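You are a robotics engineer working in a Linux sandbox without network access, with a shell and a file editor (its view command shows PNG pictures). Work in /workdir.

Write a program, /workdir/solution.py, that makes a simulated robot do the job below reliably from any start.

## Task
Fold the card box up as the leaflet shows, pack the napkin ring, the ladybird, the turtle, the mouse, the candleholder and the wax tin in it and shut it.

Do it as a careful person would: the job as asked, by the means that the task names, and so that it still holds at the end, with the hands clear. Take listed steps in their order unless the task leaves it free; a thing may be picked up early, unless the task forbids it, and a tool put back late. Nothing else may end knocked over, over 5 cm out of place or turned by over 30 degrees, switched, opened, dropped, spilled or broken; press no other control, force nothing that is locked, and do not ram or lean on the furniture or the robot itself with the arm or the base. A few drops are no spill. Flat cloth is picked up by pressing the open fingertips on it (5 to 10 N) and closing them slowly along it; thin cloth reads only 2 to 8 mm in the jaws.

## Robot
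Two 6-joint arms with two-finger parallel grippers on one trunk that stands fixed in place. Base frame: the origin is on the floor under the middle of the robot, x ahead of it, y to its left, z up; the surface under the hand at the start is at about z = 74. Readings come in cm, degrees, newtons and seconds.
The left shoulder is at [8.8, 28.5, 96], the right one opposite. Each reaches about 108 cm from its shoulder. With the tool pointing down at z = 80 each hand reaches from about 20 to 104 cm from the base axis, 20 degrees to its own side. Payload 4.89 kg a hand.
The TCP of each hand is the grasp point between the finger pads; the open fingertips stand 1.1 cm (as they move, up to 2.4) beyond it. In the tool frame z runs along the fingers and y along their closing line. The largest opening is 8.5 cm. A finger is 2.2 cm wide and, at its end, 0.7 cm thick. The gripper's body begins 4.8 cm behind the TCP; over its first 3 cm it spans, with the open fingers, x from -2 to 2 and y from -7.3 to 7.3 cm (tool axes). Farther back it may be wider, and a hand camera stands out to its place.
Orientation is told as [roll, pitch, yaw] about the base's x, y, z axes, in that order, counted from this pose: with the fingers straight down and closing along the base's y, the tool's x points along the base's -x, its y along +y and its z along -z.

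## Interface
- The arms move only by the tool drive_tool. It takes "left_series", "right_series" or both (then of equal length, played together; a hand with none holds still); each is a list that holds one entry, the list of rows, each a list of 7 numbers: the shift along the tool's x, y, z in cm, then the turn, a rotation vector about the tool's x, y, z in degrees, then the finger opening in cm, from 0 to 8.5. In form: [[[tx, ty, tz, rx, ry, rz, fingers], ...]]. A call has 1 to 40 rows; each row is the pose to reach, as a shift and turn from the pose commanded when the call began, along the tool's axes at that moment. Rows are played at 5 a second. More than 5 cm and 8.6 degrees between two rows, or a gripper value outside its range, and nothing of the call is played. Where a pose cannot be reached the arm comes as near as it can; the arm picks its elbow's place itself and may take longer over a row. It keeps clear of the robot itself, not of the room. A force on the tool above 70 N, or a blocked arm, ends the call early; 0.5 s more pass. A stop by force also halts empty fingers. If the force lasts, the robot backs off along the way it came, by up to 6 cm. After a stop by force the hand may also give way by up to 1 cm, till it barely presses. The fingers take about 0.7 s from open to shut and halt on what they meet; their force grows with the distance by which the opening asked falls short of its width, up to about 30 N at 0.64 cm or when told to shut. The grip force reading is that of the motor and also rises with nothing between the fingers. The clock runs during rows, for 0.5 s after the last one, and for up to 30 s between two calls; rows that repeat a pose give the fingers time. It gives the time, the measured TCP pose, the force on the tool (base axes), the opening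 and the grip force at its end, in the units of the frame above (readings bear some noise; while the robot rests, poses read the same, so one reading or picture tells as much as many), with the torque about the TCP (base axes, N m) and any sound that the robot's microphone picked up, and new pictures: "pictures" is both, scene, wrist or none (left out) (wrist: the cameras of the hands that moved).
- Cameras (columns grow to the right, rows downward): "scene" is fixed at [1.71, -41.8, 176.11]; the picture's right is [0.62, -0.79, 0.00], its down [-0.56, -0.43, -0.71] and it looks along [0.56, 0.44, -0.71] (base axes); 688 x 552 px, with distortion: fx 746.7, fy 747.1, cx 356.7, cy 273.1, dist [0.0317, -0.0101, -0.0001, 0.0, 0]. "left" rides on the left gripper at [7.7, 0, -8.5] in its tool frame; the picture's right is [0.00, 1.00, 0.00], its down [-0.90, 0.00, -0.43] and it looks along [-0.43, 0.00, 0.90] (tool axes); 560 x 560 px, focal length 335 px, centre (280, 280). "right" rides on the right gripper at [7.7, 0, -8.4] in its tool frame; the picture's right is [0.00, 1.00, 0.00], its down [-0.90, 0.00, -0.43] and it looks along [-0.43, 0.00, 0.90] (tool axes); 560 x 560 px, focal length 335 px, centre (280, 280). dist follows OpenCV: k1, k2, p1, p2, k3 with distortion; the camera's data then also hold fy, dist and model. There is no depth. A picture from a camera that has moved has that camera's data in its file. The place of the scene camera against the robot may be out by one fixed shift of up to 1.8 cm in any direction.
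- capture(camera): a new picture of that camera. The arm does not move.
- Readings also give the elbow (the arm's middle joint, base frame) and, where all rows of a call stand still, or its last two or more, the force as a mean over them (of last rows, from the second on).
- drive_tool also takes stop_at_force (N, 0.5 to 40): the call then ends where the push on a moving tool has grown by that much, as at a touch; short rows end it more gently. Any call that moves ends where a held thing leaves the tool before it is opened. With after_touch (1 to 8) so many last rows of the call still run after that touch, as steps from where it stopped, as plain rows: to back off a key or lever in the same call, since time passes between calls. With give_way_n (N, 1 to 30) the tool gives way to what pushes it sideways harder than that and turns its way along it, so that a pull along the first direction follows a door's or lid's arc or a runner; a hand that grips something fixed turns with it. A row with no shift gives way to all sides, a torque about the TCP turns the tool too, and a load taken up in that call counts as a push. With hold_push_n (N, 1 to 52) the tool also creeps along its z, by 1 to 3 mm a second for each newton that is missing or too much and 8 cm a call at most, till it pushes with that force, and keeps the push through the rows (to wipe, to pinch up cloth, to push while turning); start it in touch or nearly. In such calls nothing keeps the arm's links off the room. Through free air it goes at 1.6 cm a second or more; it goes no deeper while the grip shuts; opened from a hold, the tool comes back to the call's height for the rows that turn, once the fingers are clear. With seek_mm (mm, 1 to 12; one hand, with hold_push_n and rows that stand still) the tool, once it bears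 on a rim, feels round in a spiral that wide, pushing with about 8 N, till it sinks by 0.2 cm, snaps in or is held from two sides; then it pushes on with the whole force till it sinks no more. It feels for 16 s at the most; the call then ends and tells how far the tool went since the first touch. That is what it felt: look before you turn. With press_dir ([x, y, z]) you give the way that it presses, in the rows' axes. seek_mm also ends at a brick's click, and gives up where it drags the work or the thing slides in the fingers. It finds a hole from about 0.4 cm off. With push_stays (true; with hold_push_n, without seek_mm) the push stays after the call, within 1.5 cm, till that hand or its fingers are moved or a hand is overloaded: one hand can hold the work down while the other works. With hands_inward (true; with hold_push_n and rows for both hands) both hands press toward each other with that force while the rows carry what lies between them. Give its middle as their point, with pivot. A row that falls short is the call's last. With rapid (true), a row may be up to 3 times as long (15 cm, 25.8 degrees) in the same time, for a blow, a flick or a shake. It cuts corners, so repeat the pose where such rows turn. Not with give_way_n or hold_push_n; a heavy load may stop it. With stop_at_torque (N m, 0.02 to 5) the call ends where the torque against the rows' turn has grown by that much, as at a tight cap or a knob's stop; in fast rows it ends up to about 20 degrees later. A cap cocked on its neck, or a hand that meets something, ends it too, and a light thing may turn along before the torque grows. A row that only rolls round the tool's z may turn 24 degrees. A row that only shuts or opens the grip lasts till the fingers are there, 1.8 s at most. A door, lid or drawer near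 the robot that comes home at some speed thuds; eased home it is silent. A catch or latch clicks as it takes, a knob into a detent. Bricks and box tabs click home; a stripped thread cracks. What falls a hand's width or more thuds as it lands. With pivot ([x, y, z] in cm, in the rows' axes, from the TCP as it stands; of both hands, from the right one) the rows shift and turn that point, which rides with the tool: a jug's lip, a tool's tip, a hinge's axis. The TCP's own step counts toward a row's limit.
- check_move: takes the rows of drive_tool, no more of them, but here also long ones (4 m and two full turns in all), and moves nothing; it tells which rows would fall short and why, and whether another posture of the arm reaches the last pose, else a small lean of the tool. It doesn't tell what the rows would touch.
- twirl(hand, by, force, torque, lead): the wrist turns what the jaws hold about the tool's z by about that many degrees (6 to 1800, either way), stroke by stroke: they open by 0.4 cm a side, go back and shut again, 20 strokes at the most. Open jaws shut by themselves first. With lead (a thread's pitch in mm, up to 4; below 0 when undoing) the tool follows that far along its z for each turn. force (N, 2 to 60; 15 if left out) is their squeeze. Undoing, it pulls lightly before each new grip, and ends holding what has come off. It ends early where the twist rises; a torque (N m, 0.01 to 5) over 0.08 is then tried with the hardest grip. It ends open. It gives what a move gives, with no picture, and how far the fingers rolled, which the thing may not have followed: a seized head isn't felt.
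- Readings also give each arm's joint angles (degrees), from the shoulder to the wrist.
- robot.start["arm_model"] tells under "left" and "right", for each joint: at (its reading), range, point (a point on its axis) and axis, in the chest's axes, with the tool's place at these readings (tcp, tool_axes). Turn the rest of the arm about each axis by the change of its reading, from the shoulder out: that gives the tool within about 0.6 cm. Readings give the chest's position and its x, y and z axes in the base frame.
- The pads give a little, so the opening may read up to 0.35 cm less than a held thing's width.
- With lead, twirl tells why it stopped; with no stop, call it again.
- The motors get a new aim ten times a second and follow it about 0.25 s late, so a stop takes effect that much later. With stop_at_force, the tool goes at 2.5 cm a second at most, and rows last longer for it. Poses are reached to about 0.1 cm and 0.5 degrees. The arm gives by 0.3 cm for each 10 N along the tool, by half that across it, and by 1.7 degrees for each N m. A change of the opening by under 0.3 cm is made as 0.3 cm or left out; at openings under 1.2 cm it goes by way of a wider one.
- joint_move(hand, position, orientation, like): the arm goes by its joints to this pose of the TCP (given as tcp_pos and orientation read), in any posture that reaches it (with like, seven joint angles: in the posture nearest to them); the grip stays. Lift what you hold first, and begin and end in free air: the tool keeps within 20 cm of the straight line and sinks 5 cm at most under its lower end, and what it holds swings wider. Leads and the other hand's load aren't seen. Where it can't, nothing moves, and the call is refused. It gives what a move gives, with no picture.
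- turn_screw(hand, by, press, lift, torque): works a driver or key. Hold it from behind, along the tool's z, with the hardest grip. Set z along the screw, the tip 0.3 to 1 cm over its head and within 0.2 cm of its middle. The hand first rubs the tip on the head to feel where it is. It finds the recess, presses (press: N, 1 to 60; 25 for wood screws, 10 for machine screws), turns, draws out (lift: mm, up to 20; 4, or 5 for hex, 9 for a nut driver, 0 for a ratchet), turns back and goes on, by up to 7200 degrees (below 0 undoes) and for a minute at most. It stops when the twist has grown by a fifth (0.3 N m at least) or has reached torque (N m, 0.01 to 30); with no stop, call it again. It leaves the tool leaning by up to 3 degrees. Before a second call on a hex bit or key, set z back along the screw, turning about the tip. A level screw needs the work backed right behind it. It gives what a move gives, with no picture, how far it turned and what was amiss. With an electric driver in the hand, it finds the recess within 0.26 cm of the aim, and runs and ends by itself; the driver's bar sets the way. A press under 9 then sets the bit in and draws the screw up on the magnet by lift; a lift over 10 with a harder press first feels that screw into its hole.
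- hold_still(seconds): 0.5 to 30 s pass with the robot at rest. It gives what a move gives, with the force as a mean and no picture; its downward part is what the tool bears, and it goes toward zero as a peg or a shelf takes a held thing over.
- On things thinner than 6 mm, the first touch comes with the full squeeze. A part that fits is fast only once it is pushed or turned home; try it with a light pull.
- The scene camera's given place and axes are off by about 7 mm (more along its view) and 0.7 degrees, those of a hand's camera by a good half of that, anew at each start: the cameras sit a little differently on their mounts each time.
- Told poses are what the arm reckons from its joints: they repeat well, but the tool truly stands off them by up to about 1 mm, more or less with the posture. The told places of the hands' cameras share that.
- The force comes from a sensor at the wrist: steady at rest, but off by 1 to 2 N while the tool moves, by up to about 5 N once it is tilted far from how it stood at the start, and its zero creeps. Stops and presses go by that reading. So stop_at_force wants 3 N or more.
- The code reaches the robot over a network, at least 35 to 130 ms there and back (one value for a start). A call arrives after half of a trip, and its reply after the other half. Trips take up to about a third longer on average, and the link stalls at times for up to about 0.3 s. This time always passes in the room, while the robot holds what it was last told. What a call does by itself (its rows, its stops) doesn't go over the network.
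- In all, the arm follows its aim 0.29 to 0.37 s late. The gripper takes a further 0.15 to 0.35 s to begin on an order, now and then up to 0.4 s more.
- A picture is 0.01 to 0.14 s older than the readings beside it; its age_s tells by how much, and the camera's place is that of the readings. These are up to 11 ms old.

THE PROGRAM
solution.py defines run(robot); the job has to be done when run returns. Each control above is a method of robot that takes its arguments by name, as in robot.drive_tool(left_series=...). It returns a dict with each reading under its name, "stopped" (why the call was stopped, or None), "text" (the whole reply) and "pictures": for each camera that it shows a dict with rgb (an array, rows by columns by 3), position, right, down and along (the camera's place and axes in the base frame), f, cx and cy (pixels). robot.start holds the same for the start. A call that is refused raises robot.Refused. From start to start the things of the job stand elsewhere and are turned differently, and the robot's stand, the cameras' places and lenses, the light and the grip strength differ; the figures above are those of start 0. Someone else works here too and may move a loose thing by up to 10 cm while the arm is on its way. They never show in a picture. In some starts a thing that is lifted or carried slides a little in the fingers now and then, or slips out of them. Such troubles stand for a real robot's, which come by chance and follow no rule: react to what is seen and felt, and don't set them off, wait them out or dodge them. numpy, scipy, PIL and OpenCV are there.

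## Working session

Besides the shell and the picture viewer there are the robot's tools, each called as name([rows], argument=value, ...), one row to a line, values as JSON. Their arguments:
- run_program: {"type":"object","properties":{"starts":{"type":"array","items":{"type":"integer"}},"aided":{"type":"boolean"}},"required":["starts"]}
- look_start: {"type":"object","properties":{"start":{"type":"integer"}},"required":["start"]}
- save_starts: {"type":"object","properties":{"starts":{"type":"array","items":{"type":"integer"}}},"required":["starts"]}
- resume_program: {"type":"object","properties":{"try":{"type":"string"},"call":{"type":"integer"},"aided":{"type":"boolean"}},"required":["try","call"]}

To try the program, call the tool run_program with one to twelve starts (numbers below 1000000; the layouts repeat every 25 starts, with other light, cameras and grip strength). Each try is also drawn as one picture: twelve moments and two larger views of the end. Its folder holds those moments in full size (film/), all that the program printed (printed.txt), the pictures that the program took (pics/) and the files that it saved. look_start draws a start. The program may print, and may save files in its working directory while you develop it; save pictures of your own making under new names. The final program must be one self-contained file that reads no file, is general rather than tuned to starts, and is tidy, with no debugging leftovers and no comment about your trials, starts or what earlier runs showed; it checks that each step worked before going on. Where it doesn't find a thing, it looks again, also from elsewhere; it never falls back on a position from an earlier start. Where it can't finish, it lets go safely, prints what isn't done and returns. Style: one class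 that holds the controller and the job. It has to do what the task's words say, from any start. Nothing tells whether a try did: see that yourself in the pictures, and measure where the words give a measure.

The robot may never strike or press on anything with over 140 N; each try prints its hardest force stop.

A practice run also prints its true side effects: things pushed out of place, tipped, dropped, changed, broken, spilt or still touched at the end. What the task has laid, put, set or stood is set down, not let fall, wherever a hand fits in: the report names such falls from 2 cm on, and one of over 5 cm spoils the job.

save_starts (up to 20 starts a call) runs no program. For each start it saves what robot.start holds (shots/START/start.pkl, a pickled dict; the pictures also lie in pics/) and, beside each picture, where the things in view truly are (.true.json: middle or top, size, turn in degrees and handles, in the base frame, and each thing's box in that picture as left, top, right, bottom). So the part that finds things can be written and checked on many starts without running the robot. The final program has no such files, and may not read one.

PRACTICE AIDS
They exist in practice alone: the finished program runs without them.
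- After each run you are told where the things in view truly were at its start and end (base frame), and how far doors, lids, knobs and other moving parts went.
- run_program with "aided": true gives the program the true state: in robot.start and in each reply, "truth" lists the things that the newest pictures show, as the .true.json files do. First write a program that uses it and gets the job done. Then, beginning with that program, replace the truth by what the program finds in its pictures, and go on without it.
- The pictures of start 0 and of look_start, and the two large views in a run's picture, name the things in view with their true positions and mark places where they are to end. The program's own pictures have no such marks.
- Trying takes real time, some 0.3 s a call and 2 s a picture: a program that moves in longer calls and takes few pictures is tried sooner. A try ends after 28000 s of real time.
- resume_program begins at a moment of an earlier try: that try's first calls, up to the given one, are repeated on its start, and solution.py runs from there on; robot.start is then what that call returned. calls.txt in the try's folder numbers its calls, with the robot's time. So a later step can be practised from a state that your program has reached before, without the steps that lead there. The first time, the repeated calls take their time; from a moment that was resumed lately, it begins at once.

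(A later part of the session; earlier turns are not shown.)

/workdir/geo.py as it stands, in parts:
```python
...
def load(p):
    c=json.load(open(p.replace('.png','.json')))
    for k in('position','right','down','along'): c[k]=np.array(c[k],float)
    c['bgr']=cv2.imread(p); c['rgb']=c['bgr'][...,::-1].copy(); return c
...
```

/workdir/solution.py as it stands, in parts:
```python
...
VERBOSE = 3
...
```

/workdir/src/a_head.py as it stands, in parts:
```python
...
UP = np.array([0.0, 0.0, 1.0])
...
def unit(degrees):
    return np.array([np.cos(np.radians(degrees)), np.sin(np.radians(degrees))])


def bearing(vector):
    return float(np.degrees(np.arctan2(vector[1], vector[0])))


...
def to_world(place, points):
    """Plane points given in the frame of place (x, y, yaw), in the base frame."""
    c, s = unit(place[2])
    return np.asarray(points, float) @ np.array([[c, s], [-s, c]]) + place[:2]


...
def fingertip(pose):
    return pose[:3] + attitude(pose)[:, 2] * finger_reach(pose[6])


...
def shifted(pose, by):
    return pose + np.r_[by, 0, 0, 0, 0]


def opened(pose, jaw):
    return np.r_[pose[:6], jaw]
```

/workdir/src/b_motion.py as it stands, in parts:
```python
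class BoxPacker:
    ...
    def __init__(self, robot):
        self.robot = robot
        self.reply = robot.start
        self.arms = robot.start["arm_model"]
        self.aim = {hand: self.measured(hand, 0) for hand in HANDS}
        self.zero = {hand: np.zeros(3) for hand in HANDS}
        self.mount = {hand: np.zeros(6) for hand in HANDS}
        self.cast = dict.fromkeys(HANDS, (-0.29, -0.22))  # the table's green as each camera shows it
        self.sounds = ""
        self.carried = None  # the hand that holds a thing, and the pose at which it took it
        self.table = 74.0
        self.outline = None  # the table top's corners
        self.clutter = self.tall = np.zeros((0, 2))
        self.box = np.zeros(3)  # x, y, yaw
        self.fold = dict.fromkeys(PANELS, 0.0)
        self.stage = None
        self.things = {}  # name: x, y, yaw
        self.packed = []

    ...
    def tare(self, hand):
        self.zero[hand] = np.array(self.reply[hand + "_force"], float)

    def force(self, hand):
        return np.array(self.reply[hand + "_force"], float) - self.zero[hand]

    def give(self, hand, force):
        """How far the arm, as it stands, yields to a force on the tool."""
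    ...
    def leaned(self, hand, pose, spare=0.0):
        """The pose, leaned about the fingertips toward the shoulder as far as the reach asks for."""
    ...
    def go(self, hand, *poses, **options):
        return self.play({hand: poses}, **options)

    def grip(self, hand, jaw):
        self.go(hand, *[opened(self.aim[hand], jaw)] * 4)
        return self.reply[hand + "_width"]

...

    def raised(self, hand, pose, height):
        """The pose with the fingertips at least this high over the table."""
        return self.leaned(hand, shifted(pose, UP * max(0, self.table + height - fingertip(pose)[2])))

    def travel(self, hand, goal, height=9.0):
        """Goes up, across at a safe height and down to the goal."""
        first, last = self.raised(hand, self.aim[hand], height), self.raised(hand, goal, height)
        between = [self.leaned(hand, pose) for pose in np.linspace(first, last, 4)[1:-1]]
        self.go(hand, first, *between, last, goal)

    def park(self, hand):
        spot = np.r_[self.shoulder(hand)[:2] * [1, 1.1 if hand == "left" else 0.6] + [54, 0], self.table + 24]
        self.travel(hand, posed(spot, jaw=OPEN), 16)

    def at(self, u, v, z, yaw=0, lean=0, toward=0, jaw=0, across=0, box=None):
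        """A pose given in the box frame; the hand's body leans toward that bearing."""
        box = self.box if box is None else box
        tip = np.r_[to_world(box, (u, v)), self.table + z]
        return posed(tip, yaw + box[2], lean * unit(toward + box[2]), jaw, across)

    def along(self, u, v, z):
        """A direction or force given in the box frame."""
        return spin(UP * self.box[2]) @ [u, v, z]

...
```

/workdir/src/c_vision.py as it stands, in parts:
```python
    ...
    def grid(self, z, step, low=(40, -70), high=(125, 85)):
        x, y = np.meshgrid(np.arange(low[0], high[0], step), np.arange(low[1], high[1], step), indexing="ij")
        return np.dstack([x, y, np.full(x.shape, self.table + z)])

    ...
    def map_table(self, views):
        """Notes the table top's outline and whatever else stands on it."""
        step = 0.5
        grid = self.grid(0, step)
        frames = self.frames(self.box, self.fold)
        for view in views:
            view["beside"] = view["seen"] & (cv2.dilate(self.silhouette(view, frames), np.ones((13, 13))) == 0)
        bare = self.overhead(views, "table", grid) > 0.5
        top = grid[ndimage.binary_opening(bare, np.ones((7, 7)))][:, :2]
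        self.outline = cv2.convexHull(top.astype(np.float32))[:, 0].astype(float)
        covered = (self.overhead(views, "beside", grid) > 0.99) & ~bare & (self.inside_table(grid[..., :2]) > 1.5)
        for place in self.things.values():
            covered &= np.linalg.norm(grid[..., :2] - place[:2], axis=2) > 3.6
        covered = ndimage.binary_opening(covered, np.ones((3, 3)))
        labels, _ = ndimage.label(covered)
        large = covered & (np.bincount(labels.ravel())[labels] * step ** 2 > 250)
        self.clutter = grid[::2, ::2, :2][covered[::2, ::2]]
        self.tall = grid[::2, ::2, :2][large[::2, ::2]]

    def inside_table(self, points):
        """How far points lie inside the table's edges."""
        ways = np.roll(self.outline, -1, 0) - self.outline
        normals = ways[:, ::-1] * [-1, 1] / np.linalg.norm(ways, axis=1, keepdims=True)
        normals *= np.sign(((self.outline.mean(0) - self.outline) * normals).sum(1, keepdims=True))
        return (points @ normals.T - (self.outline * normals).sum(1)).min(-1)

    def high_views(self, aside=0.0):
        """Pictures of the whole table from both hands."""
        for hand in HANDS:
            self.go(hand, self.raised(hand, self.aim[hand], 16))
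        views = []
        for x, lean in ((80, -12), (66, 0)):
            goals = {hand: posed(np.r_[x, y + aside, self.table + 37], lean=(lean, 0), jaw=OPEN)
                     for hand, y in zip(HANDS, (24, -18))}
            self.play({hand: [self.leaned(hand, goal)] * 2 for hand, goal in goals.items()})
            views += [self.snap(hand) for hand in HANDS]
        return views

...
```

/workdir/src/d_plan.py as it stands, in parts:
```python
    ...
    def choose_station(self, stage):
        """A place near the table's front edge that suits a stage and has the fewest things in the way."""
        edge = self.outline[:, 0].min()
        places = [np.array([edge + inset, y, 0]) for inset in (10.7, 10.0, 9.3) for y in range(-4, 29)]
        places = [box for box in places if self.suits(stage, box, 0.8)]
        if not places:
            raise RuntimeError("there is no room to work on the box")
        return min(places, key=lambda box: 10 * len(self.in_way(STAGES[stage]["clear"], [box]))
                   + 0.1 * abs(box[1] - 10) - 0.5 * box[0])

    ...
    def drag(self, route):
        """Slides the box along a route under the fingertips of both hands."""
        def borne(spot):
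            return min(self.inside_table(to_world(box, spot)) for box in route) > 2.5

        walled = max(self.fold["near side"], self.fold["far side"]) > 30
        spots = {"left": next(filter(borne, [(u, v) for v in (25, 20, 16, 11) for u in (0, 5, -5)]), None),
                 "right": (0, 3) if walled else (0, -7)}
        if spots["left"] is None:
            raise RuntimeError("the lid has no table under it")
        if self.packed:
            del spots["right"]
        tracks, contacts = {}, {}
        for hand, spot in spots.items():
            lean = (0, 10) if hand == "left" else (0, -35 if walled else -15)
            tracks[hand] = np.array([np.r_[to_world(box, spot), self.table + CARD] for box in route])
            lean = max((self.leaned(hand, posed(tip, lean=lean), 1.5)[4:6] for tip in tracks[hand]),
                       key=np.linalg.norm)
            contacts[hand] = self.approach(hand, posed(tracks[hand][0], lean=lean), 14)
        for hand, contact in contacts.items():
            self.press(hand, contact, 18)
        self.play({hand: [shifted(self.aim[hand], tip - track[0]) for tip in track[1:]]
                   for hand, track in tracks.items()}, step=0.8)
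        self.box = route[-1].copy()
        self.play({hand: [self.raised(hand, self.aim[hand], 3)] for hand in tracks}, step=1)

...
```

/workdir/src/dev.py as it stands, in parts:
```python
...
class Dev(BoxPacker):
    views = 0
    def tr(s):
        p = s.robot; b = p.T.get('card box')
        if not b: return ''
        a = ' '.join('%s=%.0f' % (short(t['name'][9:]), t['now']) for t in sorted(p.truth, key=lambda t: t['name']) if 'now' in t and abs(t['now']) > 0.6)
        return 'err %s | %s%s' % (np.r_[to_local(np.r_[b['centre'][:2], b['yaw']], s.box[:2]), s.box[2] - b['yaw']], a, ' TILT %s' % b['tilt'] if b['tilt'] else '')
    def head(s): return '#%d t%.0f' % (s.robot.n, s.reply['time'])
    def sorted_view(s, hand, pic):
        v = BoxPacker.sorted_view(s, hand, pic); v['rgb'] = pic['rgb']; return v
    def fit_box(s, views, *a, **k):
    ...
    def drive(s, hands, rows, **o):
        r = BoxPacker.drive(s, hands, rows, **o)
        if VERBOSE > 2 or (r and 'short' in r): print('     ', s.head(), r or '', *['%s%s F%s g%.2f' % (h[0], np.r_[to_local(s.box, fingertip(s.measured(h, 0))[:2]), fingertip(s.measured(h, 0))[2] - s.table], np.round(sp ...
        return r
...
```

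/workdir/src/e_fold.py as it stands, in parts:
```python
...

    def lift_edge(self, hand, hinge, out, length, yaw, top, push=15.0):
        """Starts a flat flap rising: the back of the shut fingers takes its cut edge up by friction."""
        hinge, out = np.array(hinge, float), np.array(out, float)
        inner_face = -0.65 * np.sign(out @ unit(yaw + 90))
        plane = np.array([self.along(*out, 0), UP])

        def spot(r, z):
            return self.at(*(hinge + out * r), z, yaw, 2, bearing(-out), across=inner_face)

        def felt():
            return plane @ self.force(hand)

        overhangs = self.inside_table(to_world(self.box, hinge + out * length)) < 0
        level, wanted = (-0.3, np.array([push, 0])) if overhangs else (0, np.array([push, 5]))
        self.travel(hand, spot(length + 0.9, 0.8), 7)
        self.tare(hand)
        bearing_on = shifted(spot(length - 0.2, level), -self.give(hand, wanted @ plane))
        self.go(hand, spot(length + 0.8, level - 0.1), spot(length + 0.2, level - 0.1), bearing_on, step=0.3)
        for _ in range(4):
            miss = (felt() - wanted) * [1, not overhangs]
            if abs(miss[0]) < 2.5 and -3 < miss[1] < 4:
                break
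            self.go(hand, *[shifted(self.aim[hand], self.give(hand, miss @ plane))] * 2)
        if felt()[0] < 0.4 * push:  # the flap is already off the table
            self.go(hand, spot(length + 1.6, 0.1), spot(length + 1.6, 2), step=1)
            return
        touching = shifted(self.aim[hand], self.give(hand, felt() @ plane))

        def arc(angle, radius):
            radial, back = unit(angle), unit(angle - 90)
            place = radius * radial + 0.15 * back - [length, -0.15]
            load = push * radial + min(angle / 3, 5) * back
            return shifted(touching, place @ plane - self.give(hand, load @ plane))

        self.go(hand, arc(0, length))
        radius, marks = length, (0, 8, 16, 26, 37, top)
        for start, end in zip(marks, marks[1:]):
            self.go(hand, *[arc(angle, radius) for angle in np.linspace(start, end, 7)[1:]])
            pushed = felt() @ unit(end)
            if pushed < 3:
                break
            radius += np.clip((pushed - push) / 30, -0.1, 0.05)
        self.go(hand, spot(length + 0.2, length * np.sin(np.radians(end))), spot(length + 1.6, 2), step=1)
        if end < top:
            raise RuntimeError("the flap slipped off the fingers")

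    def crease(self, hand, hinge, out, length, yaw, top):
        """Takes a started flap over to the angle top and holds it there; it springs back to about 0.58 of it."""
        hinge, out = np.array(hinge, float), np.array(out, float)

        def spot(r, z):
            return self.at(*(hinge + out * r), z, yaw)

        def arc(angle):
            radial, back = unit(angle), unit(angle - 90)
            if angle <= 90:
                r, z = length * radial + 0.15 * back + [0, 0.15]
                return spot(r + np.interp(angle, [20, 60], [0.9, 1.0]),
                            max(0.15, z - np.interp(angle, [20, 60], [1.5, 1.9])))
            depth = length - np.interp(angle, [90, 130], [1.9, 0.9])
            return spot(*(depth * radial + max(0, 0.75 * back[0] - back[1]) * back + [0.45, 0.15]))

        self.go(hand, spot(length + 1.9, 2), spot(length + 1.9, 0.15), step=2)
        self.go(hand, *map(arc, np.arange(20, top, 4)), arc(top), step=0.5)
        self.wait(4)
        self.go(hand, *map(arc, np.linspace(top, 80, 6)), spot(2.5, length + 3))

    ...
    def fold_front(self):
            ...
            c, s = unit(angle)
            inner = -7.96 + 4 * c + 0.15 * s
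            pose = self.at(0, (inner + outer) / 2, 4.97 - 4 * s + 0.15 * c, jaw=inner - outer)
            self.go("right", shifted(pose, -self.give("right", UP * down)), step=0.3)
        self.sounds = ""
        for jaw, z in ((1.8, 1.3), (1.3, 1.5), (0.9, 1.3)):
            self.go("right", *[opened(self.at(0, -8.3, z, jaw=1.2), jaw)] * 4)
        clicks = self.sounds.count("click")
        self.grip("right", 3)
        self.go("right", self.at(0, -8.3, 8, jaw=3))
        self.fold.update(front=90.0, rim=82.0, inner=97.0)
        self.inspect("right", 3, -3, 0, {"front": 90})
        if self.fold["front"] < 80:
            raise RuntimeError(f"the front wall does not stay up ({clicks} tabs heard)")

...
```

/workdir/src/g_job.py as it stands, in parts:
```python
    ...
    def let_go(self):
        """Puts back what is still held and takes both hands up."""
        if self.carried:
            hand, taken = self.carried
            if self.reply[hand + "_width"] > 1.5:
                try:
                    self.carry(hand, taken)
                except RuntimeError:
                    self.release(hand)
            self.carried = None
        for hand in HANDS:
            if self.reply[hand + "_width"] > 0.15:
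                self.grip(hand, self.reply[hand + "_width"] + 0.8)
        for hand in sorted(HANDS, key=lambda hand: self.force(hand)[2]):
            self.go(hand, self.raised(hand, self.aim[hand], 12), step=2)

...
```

resume_program(try="039_start3", call=152, aided=true)

```text
start 3: the program ran to its end; ended at 472 s after 79 calls; force stops 0; side effects: none; picture: runs/040_start3/film.png
truly, at the start (base frame, cm): card box middle [75.4, 12.0, 74.1], turned -6.0 degrees; napkin ring middle [67.6, -29.0, 75.0], turned 23.0 degrees; card box inside top [75.4, 12.2, 74.3], turned -6.0 degrees; ladybird middle [64.8, -10.8, 74.9], turned -47.0 degrees; turtle middle [84.8, -27.3, 74.9], turned -127.0 degrees; mouse middle [85.8, -11.8, 75.0], turned 107.0 degrees; candleholder middle [74.7, -22.2, 75.0], turned 144.0 degrees; wax tin middle [73.8, -13.3, 74.9], turned -23.0 degrees; card box left side middle [63.9, 13.1, 74.1], turned to 0.0 degrees (shut 90.0, open 0.0); card box left back ear middle [65.0, 24.1, 74.1], turned to 0.0 degrees (shut 90.0, open 0.0); card box left front ear middle [62.8, 1.9, 74.1], turned to -0.0 degrees (shut 90.0, open 0.0); card box left lid wing middle [67.0, 34.9, 74.1], turned to 0.0 degrees (shut 90.0, open 0.0); card box back wall middle [76.5, 23.0, 74.1], turned to -0.0 degrees (shut 90.0, open 0.0); card box lid middle [77.5, 33.5, 74.1], turned to 0.0 degrees (shut 90.0, open 0.0); card box front wall middle [74.3, 1.0, 74.1], turned to -0.0 degrees (shut 90.0, open 0.0); card box wall top middle [74.1, -1.7, 74.1], turned to -0.0 degrees (shut 90.0, open 0.0)
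truly, at the end (base frame, cm): card box middle [69.7, 12.9, 74.2], turned -2.0 degrees; napkin ring middle [67.6, -29.0, 75.0], turned 23.0 degrees; card box inside top [69.7, 13.1, 74.3], turned -2.0 degrees; ladybird middle [64.8, -10.8, 74.9], turned -47.0 degrees; turtle middle [84.8, -27.3, 74.9], turned -127.0 degrees; mouse middle [85.8, -11.8, 75.0], turned 107.0 degrees; candleholder middle [74.7, -22.2, 75.0], turned 144.0 degrees; wax tin middle [73.8, -13.3, 74.9], turned -23.0 degrees; card box left lid wing middle [61.9, 35.2, 76.0], turned to 92.0 degrees (shut 90.0, open 0.0); card box lid flap middle [70.9, 44.7, 74.2], turned to 0.2 degrees (shut 90.0, open 0.0); card box lid middle [70.5, 34.6, 74.1], turned to 0.0 degrees (shut 90.0, open 0.0); tray middle [74.0, -39.5, 75.2], turned -90.0 degrees; card box left back ear middle [63.6, 21.5, 76.6], turned to 90.0 degrees (shut 90.0, open 0.0); card box right lid wing middle [81.1, 34.5, 74.2], turned to 0.4 degrees (shut 90.0, open 0.0); card box back wall middle [70.1, 24.0, 74.2], turned to -0.0 degrees (shut 90.0, open 0.0); card box wall top middle [69.3, 1.4, 78.3], turned to 54.3 degrees (shut 90.0, open 0.0)
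truly, parts that move: card box left side turns from 90 (shut) to 0 (open) degrees: 0 at the start, 0 to 157.9 on the way, 90 at the end; card box left back ear turns from 90 (shut) to 0 (open) degrees: 0 at the start, -68.8 to 158.5 on the way, 90 at the end; card box left front ear turns from 90 (shut) to 0 (open) degrees: -0 at the start, -68.8 to 157 on the way, 89.6 at the end; card box left lid wing turns from 90 (shut) to 0 (open) degrees: 0 at the start, 0 to 158.7 on the way, 92 at the end; card box back wall turns from 90 (shut) to 0 (open) degrees: -0 at the start, -0.2 to 0.3 on the way, -0 at the end; card box lid turns from 90 (shut) to 0 (open) degrees: 0 at the start, -0.3 to 0.2 on the way, 0 at the end; card box front wall turns from 90 (shut) to 0 (open) degrees: -0 at the start, -0.1 to 90.7 on the way, 89.6 at the end; card box wall top turns from 90 (shut) to 0 (open) degrees: -0 at the start, -0 to 97.4 on the way, 54.3 at the end
```

```bash
cd /workdir && ./L 170
```

```text
/workdir/runs/040_start3
#152 t318 roll the front wall over
      #153 t320  r[ -0.08 -16.97  14.01] F[ 0.6  1.7 -0.2] g0.00  LBE=90 LFE=89 LS=86 RBE=85 RFE=87 RS=86
      #154 t322  l[0.01 5.05 6.63] F[-0.1  0.5 -0.2] g1.97  LBE=90 LFE=89 LS=86 RBE=85 RS=86
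      #155 t325  l[-0.01  5.04  1.2 ] F[ 0.2  0.5 -0.1] g1.97  LBE=90 LFE=89 LS=86 RBE=85 RFE=87 RS=86
      #156 t327  l[-0.04  5.04  0.67] F[ 0.7 -4.9 33.7] g2.04  LBE=90 LFE=89 LS=86 RBE=85 RFE=87 RS=86
      #157 t329  r[  2.92 -11.01  23.01] F[-0.5  1.3 -0.4] g8.53  LBE=90 LFE=89 LS=86 RBE=85 RFE=87 RS=86
      #158 t329  r[  2.93 -11.03  23.02] F[-0.5  1.2 -0.4] g8.53  LBE=90 LFE=89 LS=86 RBE=85 RFE=87 RS=86
   #159 t329 fit [70.24 12.91 -1.57]   err [-0.07  0.11 -0.57] | LBE=90 LFE=89 LS=86 RBE=85 RFE=87 RS=86
      #160 t332  r[ -0.07 -20.4    0.87] F[0.4 0.9 0. ] g0.00  LBE=90 LS=86 RBE=85 RS=86
      #161 t335  r[ -0.07 -19.27  -0.06] F[  1.1 -11.2   1.4] g0.00  LBE=90 LS=86 RBE=85 RS=86
      #162 t336  r[ -0.08 -19.23  -0.07] F[  0.7 -13.1   5.5] g0.00  LBE=90 LS=86 RBE=85 RS=86
      #163 t337  r[ -0.08 -19.12  -0.05] F[ -0.  -13.    0.5] g0.00  LBE=90 LS=86 RBE=85 RS=86
      #164 t339  r[ -0.08 -19.03   0.69] F[ -0.1 -10.5  -0.4] g0.00  FW=2 IW=3 LBE=90 LS=86 RBE=85 RS=86 WT=3
      #165 t340  r[ -0.07 -18.82   1.43] F[  1.3 -12.5   1.2] g0.00  FW=2 IW=7 LBE=90 LS=86 RBE=85 RS=86 WT=7
      #166 t342  r[ -0.12 -18.5    2.13] F[  2.  -13.    1.8] g0.00  FW=2 IW=12 LBE=90 LS=86 RBE=85 RS=86 WT=12
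      #167 t344  r[ -0.11 -17.97   2.96] F[  1.4 -11.3   3.7] g0.00  IW=17 LBE=90 LS=86 RBE=85 RS=86 WT=20
      #168 t346  r[ -0.11 -16.83   3.99] F[-0.2 -9.5  8.5] g0.00  IW=36 LBE=90 LS=86 RBE=85 RS=86 WT=21
      #169 t348  r[ -0.04 -21.08   2.05] F[-0.7  0.3  0.4] g0.00  FW=1 IW=13 LBE=90 LS=86 RBE=85 RS=86 WT=6
      #170 t351  r[  2.95 -10.98  22.99] F[-0.4  1.1 -0.6] g8.47  LBE=90 LFE=89 LS=86 RBE=85 RFE=87 RS=86
      #171 t352  r[  2.95 -11.    23.01] F[-0.7  1.2 -0.8] g8.47  LBE=90 LFE=89 LS=86 RBE=85 RFE=87 RS=86
   #172 t352 fit [70.21 13.19 -1.75]   err [0.01 0.09 0.25] | LBE=90 LFE=89 LS=86 RBE=85 RFE=87 RS=86
      #173 t354  r[ -0.02 -20.68   2.6 ] F[-0.2  0.5  1.1] g0.00  FW=1 IW=13 LBE=90 LS=86 RBE=85 RS=86 WT=6
      #174 t355  r[ -0.08 -20.64   0.17] F[-0.4  0.3  0.5] g0.00  FW=1 IW=13 LBE=90 LS=86 RBE=85 RS=86 WT=6
      #175 t357  r[ -0.08 -19.86   0.18] F[ 0.3  0.4 -0.8] g0.00  FW=1 IW=13 LBE=90 LS=86 RBE=85 RS=86 WT=6
      #176 t358  r[ -0.07 -19.82   0.23] F[-1.3 -3.5 -0.3] g0.00  IW=15 LBE=90 LS=86 RBE=85 RS=86 WT=7
      #177 t358  r[ -0.04 -19.81   0.22] F[-2.4 -7.5  1.3] g0.00  IW=15 LBE=90 LS=86 RBE=85 RS=86 WT=7
      #178 t367  r[-0.06 -8.55  7.56] F[-0.8 -1.5  2.2] g3.54  FW=90 IW=30 LBE=90 LFE=90 RBE=85 RFE=91 WT=20
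      #179 t369  r[-0.03 -7.29  5.58] F[-0.2  0.4  4.9] g4.73  FW=91 IW=43 LBE=90 LFE=92 RBE=85 RFE=92 WT=43
      #180 t371  r[-0.09 -6.59  4.31] F[1.3 0.4 4.2] g5.41  FW=91 IW=42 LBE=90 LFE=93 RBE=85 RFE=94 WT=57
      #181 t372  r[-0.08 -6.6   3.28] F[ 1.6 -0.2  4.7] g4.96  FW=91 IW=42 LBE=90 LFE=94 RBE=85 RFE=94 WT=74
   STOP 182 stopped in row 3 (right hand): the held thing left the tool; the commanded pose is now the measured one
      #182 t374 stopped in row 3 (right hand): the held thing left the tool; the commanded pose is now the measured one r[-0.06 -6.88  2.33] F[-0.7 -0.2  2.8] g4.01  FW=9
      #183 t376  l[0.15 4.96 0.63] F[ 0.1  2.9 35.7] g2.04 r[-0.08 -6.85  2.12] F[ 0.6 -0.2  2.8] g3.94  FW=90 IW=40 LBE=90 LFE=90 RBE=85 RFE=90 WT=92
      #184 t378  r[-0.16 -7.13  1.62] F[-0.2  1.   2.5] g3.47  FW=90 IW=44 LBE=90 LFE=90 RBE=85 RFE=90 WT=97
      #185 t380  r[-0.12 -7.39  1.28] F[-0.8  2.8  2. ] g2.92  FW=90 IW=53 LBE=90 LFE=90 RBE=85 RFE=90 WT=97
      #186 t381  r[-0.09 -7.63  1.16] F[-1.7  2.1 -0.9] g2.48  FW=90 IW=60 LBE=90 LFE=90 RBE=85 RFE=90 WT=97
   STOP 187 stopped in row 3 (right hand): the held thing left the tool; the commanded pose is now the measured one
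      #187 t382 stopped in row 3 (right hand): the held thing left the tool; the commanded pose is now the measured one r[ 0.01 -7.97  1.43] F[-1.6  0.3  1.5] g2.07  FW=8
      #188 t383  l[0.16 4.83 0.64] F[ 1.8 -0.2 34.1] g2.07 r[-0.   -7.98  1.45] F[4.3 4.6 1.9] g2.11  FW=89 IW=71 LBE=90 LFE=90 RBE=85 RFE=90 WT=91
      #189 t385  r[-0.02 -8.09  1.51] F[1.  2.  2.4] g1.87  FW=89 IW=82 LBE=90 LFE=90 RBE=85 RFE=90 WT=83
      #190 t387  r[-0.02 -8.35  1.55] F[-0.  -2.8  6.7] g1.22  FW=90 IW=105 LBE=90 LFE=90 RBE=85 RFE=90 WT=69
      #191 t390  r[-0.01 -8.36  1.67] F[ 0.3 -0.1 -0.5] g2.96  FW=90 IW=107 LBE=90 LFE=90 RBE=85 RFE=90 WT=70
      #192 t391  r[-0.15 -8.11  7.94] F[ 0.6 -0.3 -0.8] g2.96  FW=90 IW=107 LBE=90 LFE=90 RBE=85 RFE=90 WT=70
      #193 t393  r[ 2.85 -2.67 22.89] F[ 0.1  0.3 -1.4] g8.53  FW=90 IW=107 LBE=90 LS=90 RBE=85 RS=90 WT=70
      #194 t394  r[ 2.86 -2.69 22.9 ] F[ 0.1  0.1 -1.4] g8.53  FW=90 IW=107 LBE=90 LS=90 RBE=85 RS=90 WT=70
   #195 t394 fit [70.26 13.05 -1.76] front=89  err [-0.04  0.05  0.24] | FW=90 IW=107 LBE=90 LS=90 RBE=85 RS=90 WT=70
#195 t394 stand the near wing up
      #196 t396  l[-0.32  4.95 15.88] F[ 0.  -0.3 -0.6] g1.97  FW=90 IW=107 LBE=90 LS=90 RBE=85 RS=90 WT=70
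      #197 t397  r[ 2.77 -2.52 22.85] F[ 0.9 -0.4 -0.6] g8.53  FW=90 IW=107 LBE=90 LS=90 RBE=85 RS=90 WT=70
      #198 t401  l[ 9.36 11.29 36.82] F[ 1.2  1.9 -2.2] g8.53 r[ 10.53 -30.29  37.16] F[-0.2  0.2 -0.4] g8.53  LBE=90 RBE=85 RFE=90 RS=90 WT=70
      #201 t403  l[-4.62 10.85 36.91] F[ 0.7  1.9 -2.5] g8.53 r[ -3.52 -30.69  37.15] F[0.7 0.4 0. ] g8.53  LBE=90 LS=90 RBE=85 RS=90 WT=70
   #203 t403 fit [70.12 13.1  -1.61]   err [-0.08 -0.    0.39] | LBE=90 LS=90 RBE=85 RS=90 WT=70
   #203 t403 survey [70.12 13.1  -1.61] edge 59.0 c(75,-22) l(64,-10) n(68,-29) t(85,-27) w(74,-13) m(86,-12)
      #204 t410  r[ 1.84 19.23  6.41] F[-0.8 -1.4 -0.9] g0.00  LBE=90 RBE=85 RS=90
      #205 t413  r[ 1.84 19.15  0.94] F[-0.1 -1.8 -1.4] g0.00  LBE=90 RBE=85 RS=90
      #206 t415  r[ 1.85 19.13  0.33] F[ 5.1  0.7 35. ] g0.00  LBE=90 RBE=85 RS=90
      #207 t420  l[-0.03 24.49 22.93] F[ 0.6  1.6 -2.7] g8.53  LBE=90 RBE=85 RS=90
      #208 t421  l[-0.03 24.49 22.93] F[ 0.6  1.5 -2.8] g8.53  LBE=90 RBE=85 RS=90
   #209 t421 fit [70.13 13.24 -1.58]   err [0.02 0.14 0.42] | LBE=90 RBE=85 RS=90
      #210 t423  l[-14.33  23.5    0.71] F[ 0.6  1.9 -2.6] g0.00  LBE=90 RBE=85 RS=90
      #211 t426  l[-13.52  23.66  -0.46] F[-23.3   3.7   0.5] g0.00  LBE=90 LLW=1 RBE=85 RS=90
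      #212 t427  l[-13.52  23.66  -0.46] F[-16.5   4.8  -0.2] g0.00  LBE=90 LLW=1 RBE=85 RS=90
      #213 t428  l[-13.52  23.66  -0.48] F[-14.5   4.8   0.7] g0.00  LBE=90 LLW=1 RBE=85 RS=90
      #214 t430  l[-13.46  23.62   0.04] F[-12.5   1.6  -1.5] g0.00  LBE=90 LLW=8 RBE=85 RS=90
      #215 t432  l[-13.31  23.63   0.52] F[-13.1   1.4  -1.6] g0.00  LBE=90 LLW=13 RBE=85 RS=90
      #216 t434  l[-13.1   23.64   1.13] F[-16.5   2.2   0.8] g0.00  LBE=90 LLW=22 RBE=85 RS=90
      #217 t436  l[-12.73  23.63   1.76] F[-14.7   1.7   2.8] g0.00  LBE=90 LLW=33 RBE=85 RS=90
      #218 t438  l[-11.81  23.59   2.7 ] F[-14.1   1.6   9.9] g0.00  LBE=90 LLW=52 RBE=85 RS=90
      #219 t439  l[-15.02  23.49   1.88] F[0.2 0.2 0.1] g0.00  LBE=90 LLW=22 RBE=85 RS=90
      #220 t440  l[-14.64  23.5    0.05] F[-0.2  0.1  0.2] g0.00  LBE=90 LLW=22 RBE=85 RS=90
      #221 t449  l[-6.25 23.51  1.22] F[-2.3 -1.9  3.7] g0.00  LBE=90 LLW=158 RBE=85 RS=90
      #223 t455  l[-11.17  23.5    6.86] F[-0.3 -0.3 -0.1] g0.00  LBE=90 LLW=92 RBE=85 RS=90
      #224 t458  l[ 0.01 24.54 22.88] F[-0.3 -0.3 -0.4] g8.53  LBE=90 LLW=92 RBE=85 RS=90
      #225 t458  l[ 0.01 24.55 22.88] F[-0.2 -0.1 -0.1] g8.53  LBE=90 LLW=92 RBE=85 RS=90
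   #226 t458 fit [70.14 13.2  -2.41] NW=93  err [ 0.03  0.2  -0.41] | LBE=90 LLW=92 RBE=85 RS=90
      #227 t460  l[-0.37 24.59 22.88] F[-0.3 -0.3 -0.1] g8.53  LBE=90 LLW=92 RBE=85 RS=90
      #228 t461  l[-0.37 24.59 22.88] F[-0.3 -0.2 -0.4] g8.53  LBE=90 LLW=92 RBE=85 RS=90
      #229 t463  r[ 1.05 19.04 11.65] F[ 0.8  1.2 -0.5] g0.00  LBE=90 LLW=92 RBE=85 RS=90
      #230 t468  l[-11.49  32.61  23.81] F[ 0.  -0.4 -0.1] g8.53  LBE=90 LLW=92 RBE=85 RS=90
      #231 t472  r[ -8.77 -38.41  24.2 ] F[0.3 2.3 0.7] g8.47  LBE=90 LLW=92 WT=54
The box is packed and shut.
#231 t472 real 115 err [ 0.43  0.32 -0.41] | LBE=90 LLW=92 WT=54
```

```bash
cd /workdir && python3 - <<'E'
import pickle
st=pickle.load(open('runs/039_start3/survey229.pkl','rb')); st['stage']='lid'
pickle.dump(("stand the near wing up",st),open('runs/039_start3/state229.pkl','wb'))
E
TRIES=1 ./mk dev 3 "stand the far wing" 039_start3 229
```

```text
1359 solution.py
```

resume_program(try="039_start3", call=229, aided=true)

```text
start 3: the program ran to its end; ended at 485 s after 16 calls; force stops 0; side effects: none; picture: runs/041_start3/film.png
truly, at the start (base frame, cm): card box middle [75.4, 12.0, 74.1], turned -6.0 degrees; napkin ring middle [67.6, -29.0, 75.0], turned 23.0 degrees; card box inside top [75.4, 12.2, 74.3], turned -6.0 degrees; ladybird middle [64.8, -10.8, 74.9], turned -47.0 degrees; turtle middle [84.8, -27.3, 74.9], turned -127.0 degrees; mouse middle [85.8, -11.8, 75.0], turned 107.0 degrees; candleholder middle [74.7, -22.2, 75.0], turned 144.0 degrees; wax tin middle [73.8, -13.3, 74.9], turned -23.0 degrees; card box left side middle [63.9, 13.1, 74.1], turned to 0.0 degrees (shut 90.0, open 0.0); card box left back ear middle [65.0, 24.1, 74.1],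 turned to 0.0 degrees (shut 90.0, open 0.0); card box left front ear middle [62.8, 1.9, 74.1], turned to -0.0 degrees (shut 90.0, open 0.0); card box left lid wing middle [67.0, 34.9, 74.1], turned to 0.0 degrees (shut 90.0, open 0.0); card box back wall middle [76.5, 23.0, 74.1], turned to -0.0 degrees (shut 90.0, open 0.0); card box lid middle [77.5, 33.5, 74.1], turned to 0.0 degrees (shut 90.0, open 0.0); card box front wall middle [74.3, 1.0, 74.1], turned to -0.0 degrees (shut 90.0, open 0.0); card box wall top middle [74.1, -1.7, 74.1], turned to -0.0 degrees (shut 90.0, open 0.0)
truly, at the end (base frame, cm): card box middle [69.3, 12.9, 74.2], turned -3.0 degrees; napkin ring middle [67.6, -29.0, 75.0], turned 23.0 degrees; card box inside top [69.4, 13.0, 74.3], turned -3.0 degrees; ladybird middle [64.8, -10.8, 74.9], turned -47.0 degrees; turtle middle [84.8, -27.3, 74.9], turned -127.0 degrees; mouse middle [85.8, -11.8, 75.0], turned 107.0 degrees; candleholder middle [74.7, -22.2, 75.0], turned 144.0 degrees; wax tin middle [73.8, -13.3, 74.9], turned -23.0 degrees; card box left lid wing middle [59.9, 35.3, 74.2], turned to 0.7 degrees (shut 90.0, open 0.0); card box lid flap middle [70.9, 44.6, 74.2], turned to 0.4 degrees (shut 90.0, open 0.0); card box lid middle [70.4, 34.5, 74.1], turned to 0.0 degrees (shut 90.0, open 0.0); tray middle [74.0, -39.5, 75.2], turned -90.0 degrees; card box left back ear middle [63.3, 21.5, 76.6], turned to 89.8 degrees (shut 90.0, open 0.0); card box right lid wing middle [81.0, 34.3, 74.2], turned to 0.4 degrees (shut 90.0, open 0.0); card box back wall middle [69.9, 23.9, 74.2], turned to -0.0 degrees (shut 90.0, open 0.0); card box wall top middle [68.9, 4.5, 79.0], turned to 80.5 degrees (shut 90.0, open 0.0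)
truly, parts that move: card box left side turns from 90 (shut) to 0 (open) degrees: 0 at the start, 0 to 89.9 on the way, 89.9 at the end; card box left back ear turns from 90 (shut) to 0 (open) degrees: 0 at the start, 0 to 90.1 on the way, 89.8 at the end; card box left front ear turns from 90 (shut) to 0 (open) degrees: -0 at the start, -0 to 94.1 on the way, 89.6 at the end; card box left lid wing turns from 90 (shut) to 0 (open) degrees: 0 at the start, 0 to 7.3 on the way, 0.7 at the end; card box back wall turns from 90 (shut) to 0 (open) degrees: -0 at the start, -0.1 to 1.1 on the way, -0 at the end; card box lid turns from 90 (shut) to 0 (open) degrees: 0 at the start, -0.3 to 0.1 on the way, 0 at the end; card box front wall turns from 90 (shut) to 0 (open) degrees: -0 at the start, -0.1 to 90.6 on the way, 89.5 at the end; card box wall top turns from 90 (shut) to 0 (open) degrees: -0 at the start, -0 to 97.3 on the way, 80.5 at the end
```

```bash
cd /workdir && ./L 130
```

```text
/workdir/runs/041_start3
#229 t448 stand the near wing up
      #230 t452  r[ 1.9  19.06  6.68] F[-0.   1.  -0.5] g0.00  IW=99 LBE=90 LS=90 RBE=85 RS=90 WT=80
      #231 t455  r[ 1.93 19.02  1.31] F[-0.1  0.7 -0.6] g0.00  IW=99 LBE=90 LS=90 RBE=85 RS=90 WT=80
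      #232 t457  r[ 1.89 19.03  0.36] F[ 6.4  2.2 28.7] g0.00  IW=98 LBE=90 LS=90 RBE=85 RS=90 WT=80
      #233 t461  l[ 0.04 24.49 22.94] F[-0.3 -0.1  0.2] g8.47  IW=98 LBE=90 LS=90 RBE=85 RS=90 WT=80
      #234 t462  l[ 0.03 24.48 22.94] F[-0.3 -0.2  0. ] g8.47  IW=98 LBE=90 LS=90 RBE=85 RS=90 WT=80
   #235 t462 fit [69.84 13.13 -2.24]   err [ 0.04  0.13 -0.24] | LBE=90 RBE=85 RS=90
      #236 t464  l[-14.32  23.49   0.86] F[-0.1 -0.4 -0.2] g0.00  LBE=90 RBE=85 RS=90
      #237 t467  l[-13.41  23.63  -0.3 ] F[-22.1   4.2   0.3] g0.00  LBE=90 LLW=2 RBE=85 RS=90
      #238 t468  l[-13.41  23.63  -0.3 ] F[-16.9   5.1   0.3] g0.00  LBE=90 LLW=2 RBE=85 RS=90
      #239 t469  l[-13.4   23.63  -0.29] F[-14.2   4.9  -0.2] g0.00  LBE=90 LLW=2 RBE=85 RS=90
      #240 t471  l[-12.88  23.5    0.37] F[-0.5  0.4  0. ] g0.00  LBE=90 LLW=1 RBE=85 RS=90
      #241 t473  l[-14.93  23.44   1.97] F[-0.   0.5  0. ] g0.00  LBE=90 LLW=1 RBE=85 RS=90
Trying to stand the near wing up: the flap slipped off the fingers.
      #242 t474  l[-14.96  23.47  12.04] F[-0.1  0.5  0. ] g0.00  LBE=90 LLW=1 RBE=85 RS=90
      #243 t476  r[ 1.39 18.82 12.04] F[0.3 0.3 0.1] g0.00  LBE=90 LLW=1 RBE=85 RS=90
      #244 t481  l[-11.08  32.67  23.97] F[-0.2  0.1 -0.1] g8.47  LBE=90 LLW=1 RBE=85 RS=90
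      #245 t485  r[ -8.48 -38.63  24.04] F[-0.1  1.8  0.8] g8.47  LBE=90 LLW=1 WT=80
Not done: stand the near wing up; stand the far wing up; stand the lid's flap up; raise the back wall; pack the napkin ring; pack 
#245 t485 real 30 err [0.53 0.26 0.76] | LBE=90 LLW=1 WT=80
```

```bash
cd /workdir && python3 - <<'E'
p='src/e_fold.py'; s=open(p).read()
a=s.index('    def lift_edge'); b=s.index('    def crease')
s=s[:a]+'''    def lift_edge(self, hand, hinge, out, length, yaw, top, push=15.0):
        """Starts a flat flap rising: the back of the shut fingers takes its cut edge up by friction.

        Where the flap stands out over the table's edge, the fingers lean to get under it.
        """
        hinge, out = np.array(hinge, float), np.array(out, float)
        overhangs = self.inside_table(to_world(self.box, hinge + out * length)) < 0
        lean, level, down = (25, -0.3, 0) if overhangs else (-2, 0, 5)
        axes = np.array([self.along(*out, 0), UP, self.along(-out[1], out[0], 0)])

        def spot(r, z):
            return self.at(*(hinge + out * r), z, yaw, lean, bearing(out), across=-0.65 * np.sign(out @ unit(yaw + 90)))

        def felt():
            return axes @ self.force(hand)

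        def yielded(pose, load):
            return shifted(pose, self.give(hand, np.array(load) @ axes))

        self.travel(hand, spot(length + 0.9, 0.8), 7)
        self.tare(hand)
        bearing_on = yielded(spot(length - 0.15, level), (-push, -down, 0))
        self.go(hand, spot(length + 0.8, level - 0.1), spot(length + 0.2, level - 0.1), bearing_on, step=0.3)
        for _ in range(5):
            miss = (felt() - (push, down, 0)) * (1, not overhangs, 1)
            if abs(miss[0]) < 2.5 and -3 < miss[1] < 4 and abs(miss[2]) < 2:
                break
            self.go(hand, *[yielded(self.aim[hand], miss)] * 2)
        if felt()[0] < 0.4 * push:  # the flap is already off the table
            self.go(hand, spot(length + 1.6, 0.1), spot(length + 1.6, 2), step=1)
            return
        touching = yielded(self.aim[hand], felt())

        def arc(angle, radius):
            radial, back = unit(angle), unit(angle - 90)
            place = radius * radial + 0.15 * back - [length, -0.15]
            return yielded(shifted(touching, place @ axes[:2]), (*-(push * radial + min(angle / 3, 5) * back), 0))

        self.go(hand, arc(0, length))
        radius, marks = length, (0, 8, 16, 26, 37, top)
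        for start, end in zip(marks, marks[1:]):
            self.go(hand, *[arc(angle, radius) for angle in np.linspace(start, end, 7)[1:]])
            pushed = felt()[:2] @ unit(end)
            if pushed < 3:
                break
            radius += np.clip((pushed - push) / 30, -0.1, 0.05)
        self.go(hand, spot(length + 0.2, length * np.sin(np.radians(end))), spot(length + 1.6, 2), step=1)
        if end < 37:
            raise RuntimeError("the flap slipped off the fingers")

'''+s[b:]
a=s.index('        self.sounds = ""\n        for jaw, z in'); b=s.index('        self.grip("right", 3)')
s=s[:a]+'''        self.sounds = ""
        for squeeze in (0.6, 0, 0.8, 0):
            for jaw, z in ((1.8, 1.5), (squeeze, 1.5), (squeeze, 1.0)):
                self.go("right", *[opened(self.at(0, -8.3, z, jaw=1.2), jaw)] * 3)
            if self.sounds.count("click") >= 2:
                break
        clicks = self.sounds.count("click")
'''+s[b:]
open(p,'w').write(s)

p='src/b_motion.py'; s=open(p).read()
a=s.index('    def raised'); b=s.index('    def park')
s=s[:a]+'''    def raised(self, hand, pose, height):
        """The pose with the fingertips at least this high over the table."""
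        return self.leaned(hand, shifted(pose, UP * max(0, self.table + height - fingertip(pose)[2])))

    def ascent(self, hand, height):
        """Poses that first take a hand's push off, so that nothing is dragged, and then raise it."""
        slack = np.r_[self.reply[hand + "_tcp_pos"], self.aim[hand][3:]]
        return [slack, self.raised(hand, slack, height)]

    def travel(self, hand, goal, height=9.0):
        """Goes up, across at a safe height and down to the goal."""
        ascent, last = self.ascent(hand, height), self.raised(hand, goal, height)
        between = [self.leaned(hand, pose) for pose in np.linspace(ascent[-1], last, 4)[1:-1]]
        self.go(hand, *ascent, *between, last, goal)

'''+s[b:]
open(p,'w').write(s)
p='src/c_vision.py'; s=open(p).read()
s=s.replace('self.go(hand, self.raised(hand, self.aim[hand], 16))','self.go(hand, *self.ascent(hand, 16))')
s=s.replace('top = grid[ndimage.binary_opening(bare, np.ones((7, 7)))][:, :2]','top = grid[ndimage.binary_dilation(ndimage.binary_erosion(bare, np.ones((7, 7))), np.ones((9, 9)))][:, :2]')
s=s.replace("(self.inside_table(grid[..., :2]) > 1.5)","(self.inside_table(grid[..., :2]) > 2)")
open(p,'w').write(s)
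p='src/d_plan.py'; s=open(p).read()
s=s.replace('{hand: [self.raised(hand, self.aim[hand], 3)] for hand in tracks}','{hand: self.ascent(hand, 3) for hand in tracks}')
s=s.replace('(10.7, 10.0, 9.3)','(10.6, 10.0, 9.4)')
open(p,'w').write(s)
p='src/g_job.py'; s=open(p).read()
s=s.replace('self.go(hand, self.raised(hand, self.aim[hand], 12), step=2)','self.go(hand, *self.ascent(hand, 12), step=2)')
open(p,'w').write(s)
p='src/dev.py'; s=open(p).read()
s=s.replace("if VERBOSE > 2 or (r and 'short' in r): print","if (VERBOSE > 2 and (VERBOSE > 3 or min(fingertip(s.aim[h])[2] for h in hands) < s.table + 5.9)) or (r and 'short' in r): print")
s=s.replace("""for t in sorted(p.truth, key=lambda t: t['name']) if 'now' in t and abs(t['now']) > 0.6)""","""for t in sorted(p.truth, key=lambda t: t['name']) if 'now' in t and abs(t['now'] - s.shown.get(t['name'], 0)) > 0.6)
        s.shown.update({t['name']: t['now'] for t in p.truth if 'now' in t and abs(t['now'] - s.shown.get(t['name'], 0)) > 0.6})""")
s=s.replace("    views = 0\n","    shown = {}\n")
open(p,'w').write(s)
E
TRIES=2 ./mk dev 3 "pack the lady" 039_start3 152
```

```text
1372 solution.py
```

resume_program(try="039_start3", call=152, aided=true)

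```text
start 3: the program ran to its end; ended at 682 s after 178 calls; force stops 0; side effects: none; picture: runs/042_start3/film.png
truly, at the start (base frame, cm): card box middle [75.4, 12.0, 74.1], turned -6.0 degrees; napkin ring middle [67.6, -29.0, 75.0], turned 23.0 degrees; card box inside top [75.4, 12.2, 74.3], turned -6.0 degrees; ladybird middle [64.8, -10.8, 74.9], turned -47.0 degrees; turtle middle [84.8, -27.3, 74.9], turned -127.0 degrees; mouse middle [85.8, -11.8, 75.0], turned 107.0 degrees; candleholder middle [74.7, -22.2, 75.0], turned 144.0 degrees; wax tin middle [73.8, -13.3, 74.9], turned -23.0 degrees; card box left side middle [63.9, 13.1, 74.1], turned to 0.0 degrees (shut 90.0, open 0.0); card box left back ear middle [65.0, 24.1, 74.1], turned to 0.0 degrees (shut 90.0, open 0.0); card box left front ear middle [62.8, 1.9, 74.1], turned to -0.0 degrees (shut 90.0, open 0.0); card box left lid wing middle [67.0, 34.9, 74.1], turned to 0.0 degrees (shut 90.0, open 0.0); card box back wall middle [76.5, 23.0, 74.1], turned to -0.0 degrees (shut 90.0, open 0.0); card box lid middle [77.5, 33.5, 74.1], turned to 0.0 degrees (shut 90.0, open 0.0); card box front wall middle [74.3, 1.0, 74.1], turned to -0.0 degrees (shut 90.0, open 0.0); card box wall top middle [74.1, -1.7, 74.1], turned to -0.0 degrees (shut 90.0, open 0.0)
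truly, at the end (base frame, cm): card box middle [68.9, 10.4, 74.1], turned -1.0 degrees; napkin ring middle [74.7, 7.8, 75.3], turned 22.0 degrees; card box inside top [68.9, 10.6, 74.3], turned -1.0 degrees; ladybird middle [64.8, -10.8, 74.9], turned -47.0 degrees; turtle middle [84.8, -27.3, 74.9], turned -127.0 degrees; mouse middle [85.8, -11.8, 75.0], turned 107.0 degrees; candleholder middle [74.7, -22.2, 75.0], turned 144.0 degrees; wax tin middle [73.8, -13.3, 74.9], turned -23.0 degrees; card box lid flap middle [69.3, 38.7, 84.7], turned to 56.5 degrees (shut 90.0, open 0.0); card box left lid wing middle [60.5, 30.6, 81.2], turned to 92.6 degrees (shut 90.0, open 0.0); card box lid middle [69.2, 31.0, 79.3], turned to 2.4 degrees (shut 90.0, open 0.0); card box right lid wing middle [77.7, 30.4, 81.2], turned to 94.2 degrees (shut 90.0, open 0.0); tray middle [74.0, -39.5, 75.2], turned -90.0 degrees; card box wall top middle [68.9, 2.1, 79.0], turned to 81.3 degrees (shut 90.0, open 0.0); card box left front ear middle [62.6, 2.2, 76.5], turned to 89.6 degrees (shut 90.0, open 0.0); card box left back ear middle [62.6, 18.8, 76.5], turned to 89.8 degrees (shut 90.0, open 0.0)
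truly, parts that move: card box left side turns from 90 (shut) to 0 (open) degrees: 0 at the start, 0 to 90.6 on the way, 90.4 at the end; card box left back ear turns from 90 (shut) to 0 (open) degrees: 0 at the start, 0 to 90.1 on the way, 89.8 at the end; card box left front ear turns from 90 (shut) to 0 (open) degrees: -0 at the start, -0 to 95.1 on the way, 89.6 at the end; card box left lid wing turns from 90 (shut) to 0 (open) degrees: 0 at the start, 0 to 159.9 on the way, 92.6 at the end; card box back wall turns from 90 (shut) to 0 (open) degrees: -0 at the start, -0.1 to 22.1 on the way, 22.1 at the end; card box lid turns from 90 (shut) to 0 (open) degrees: 0 at the start, -0.3 to 15.4 on the way, 2.4 at the end; card box front wall turns from 90 (shut) to 0 (open) degrees: -0 at the start, -0.1 to 90.7 on the way, 89.5 at the end; card box wall top turns from 90 (shut) to 0 (open) degrees: -0 at the start, -0 to 98.2 on the way, 81.3 at the end
```

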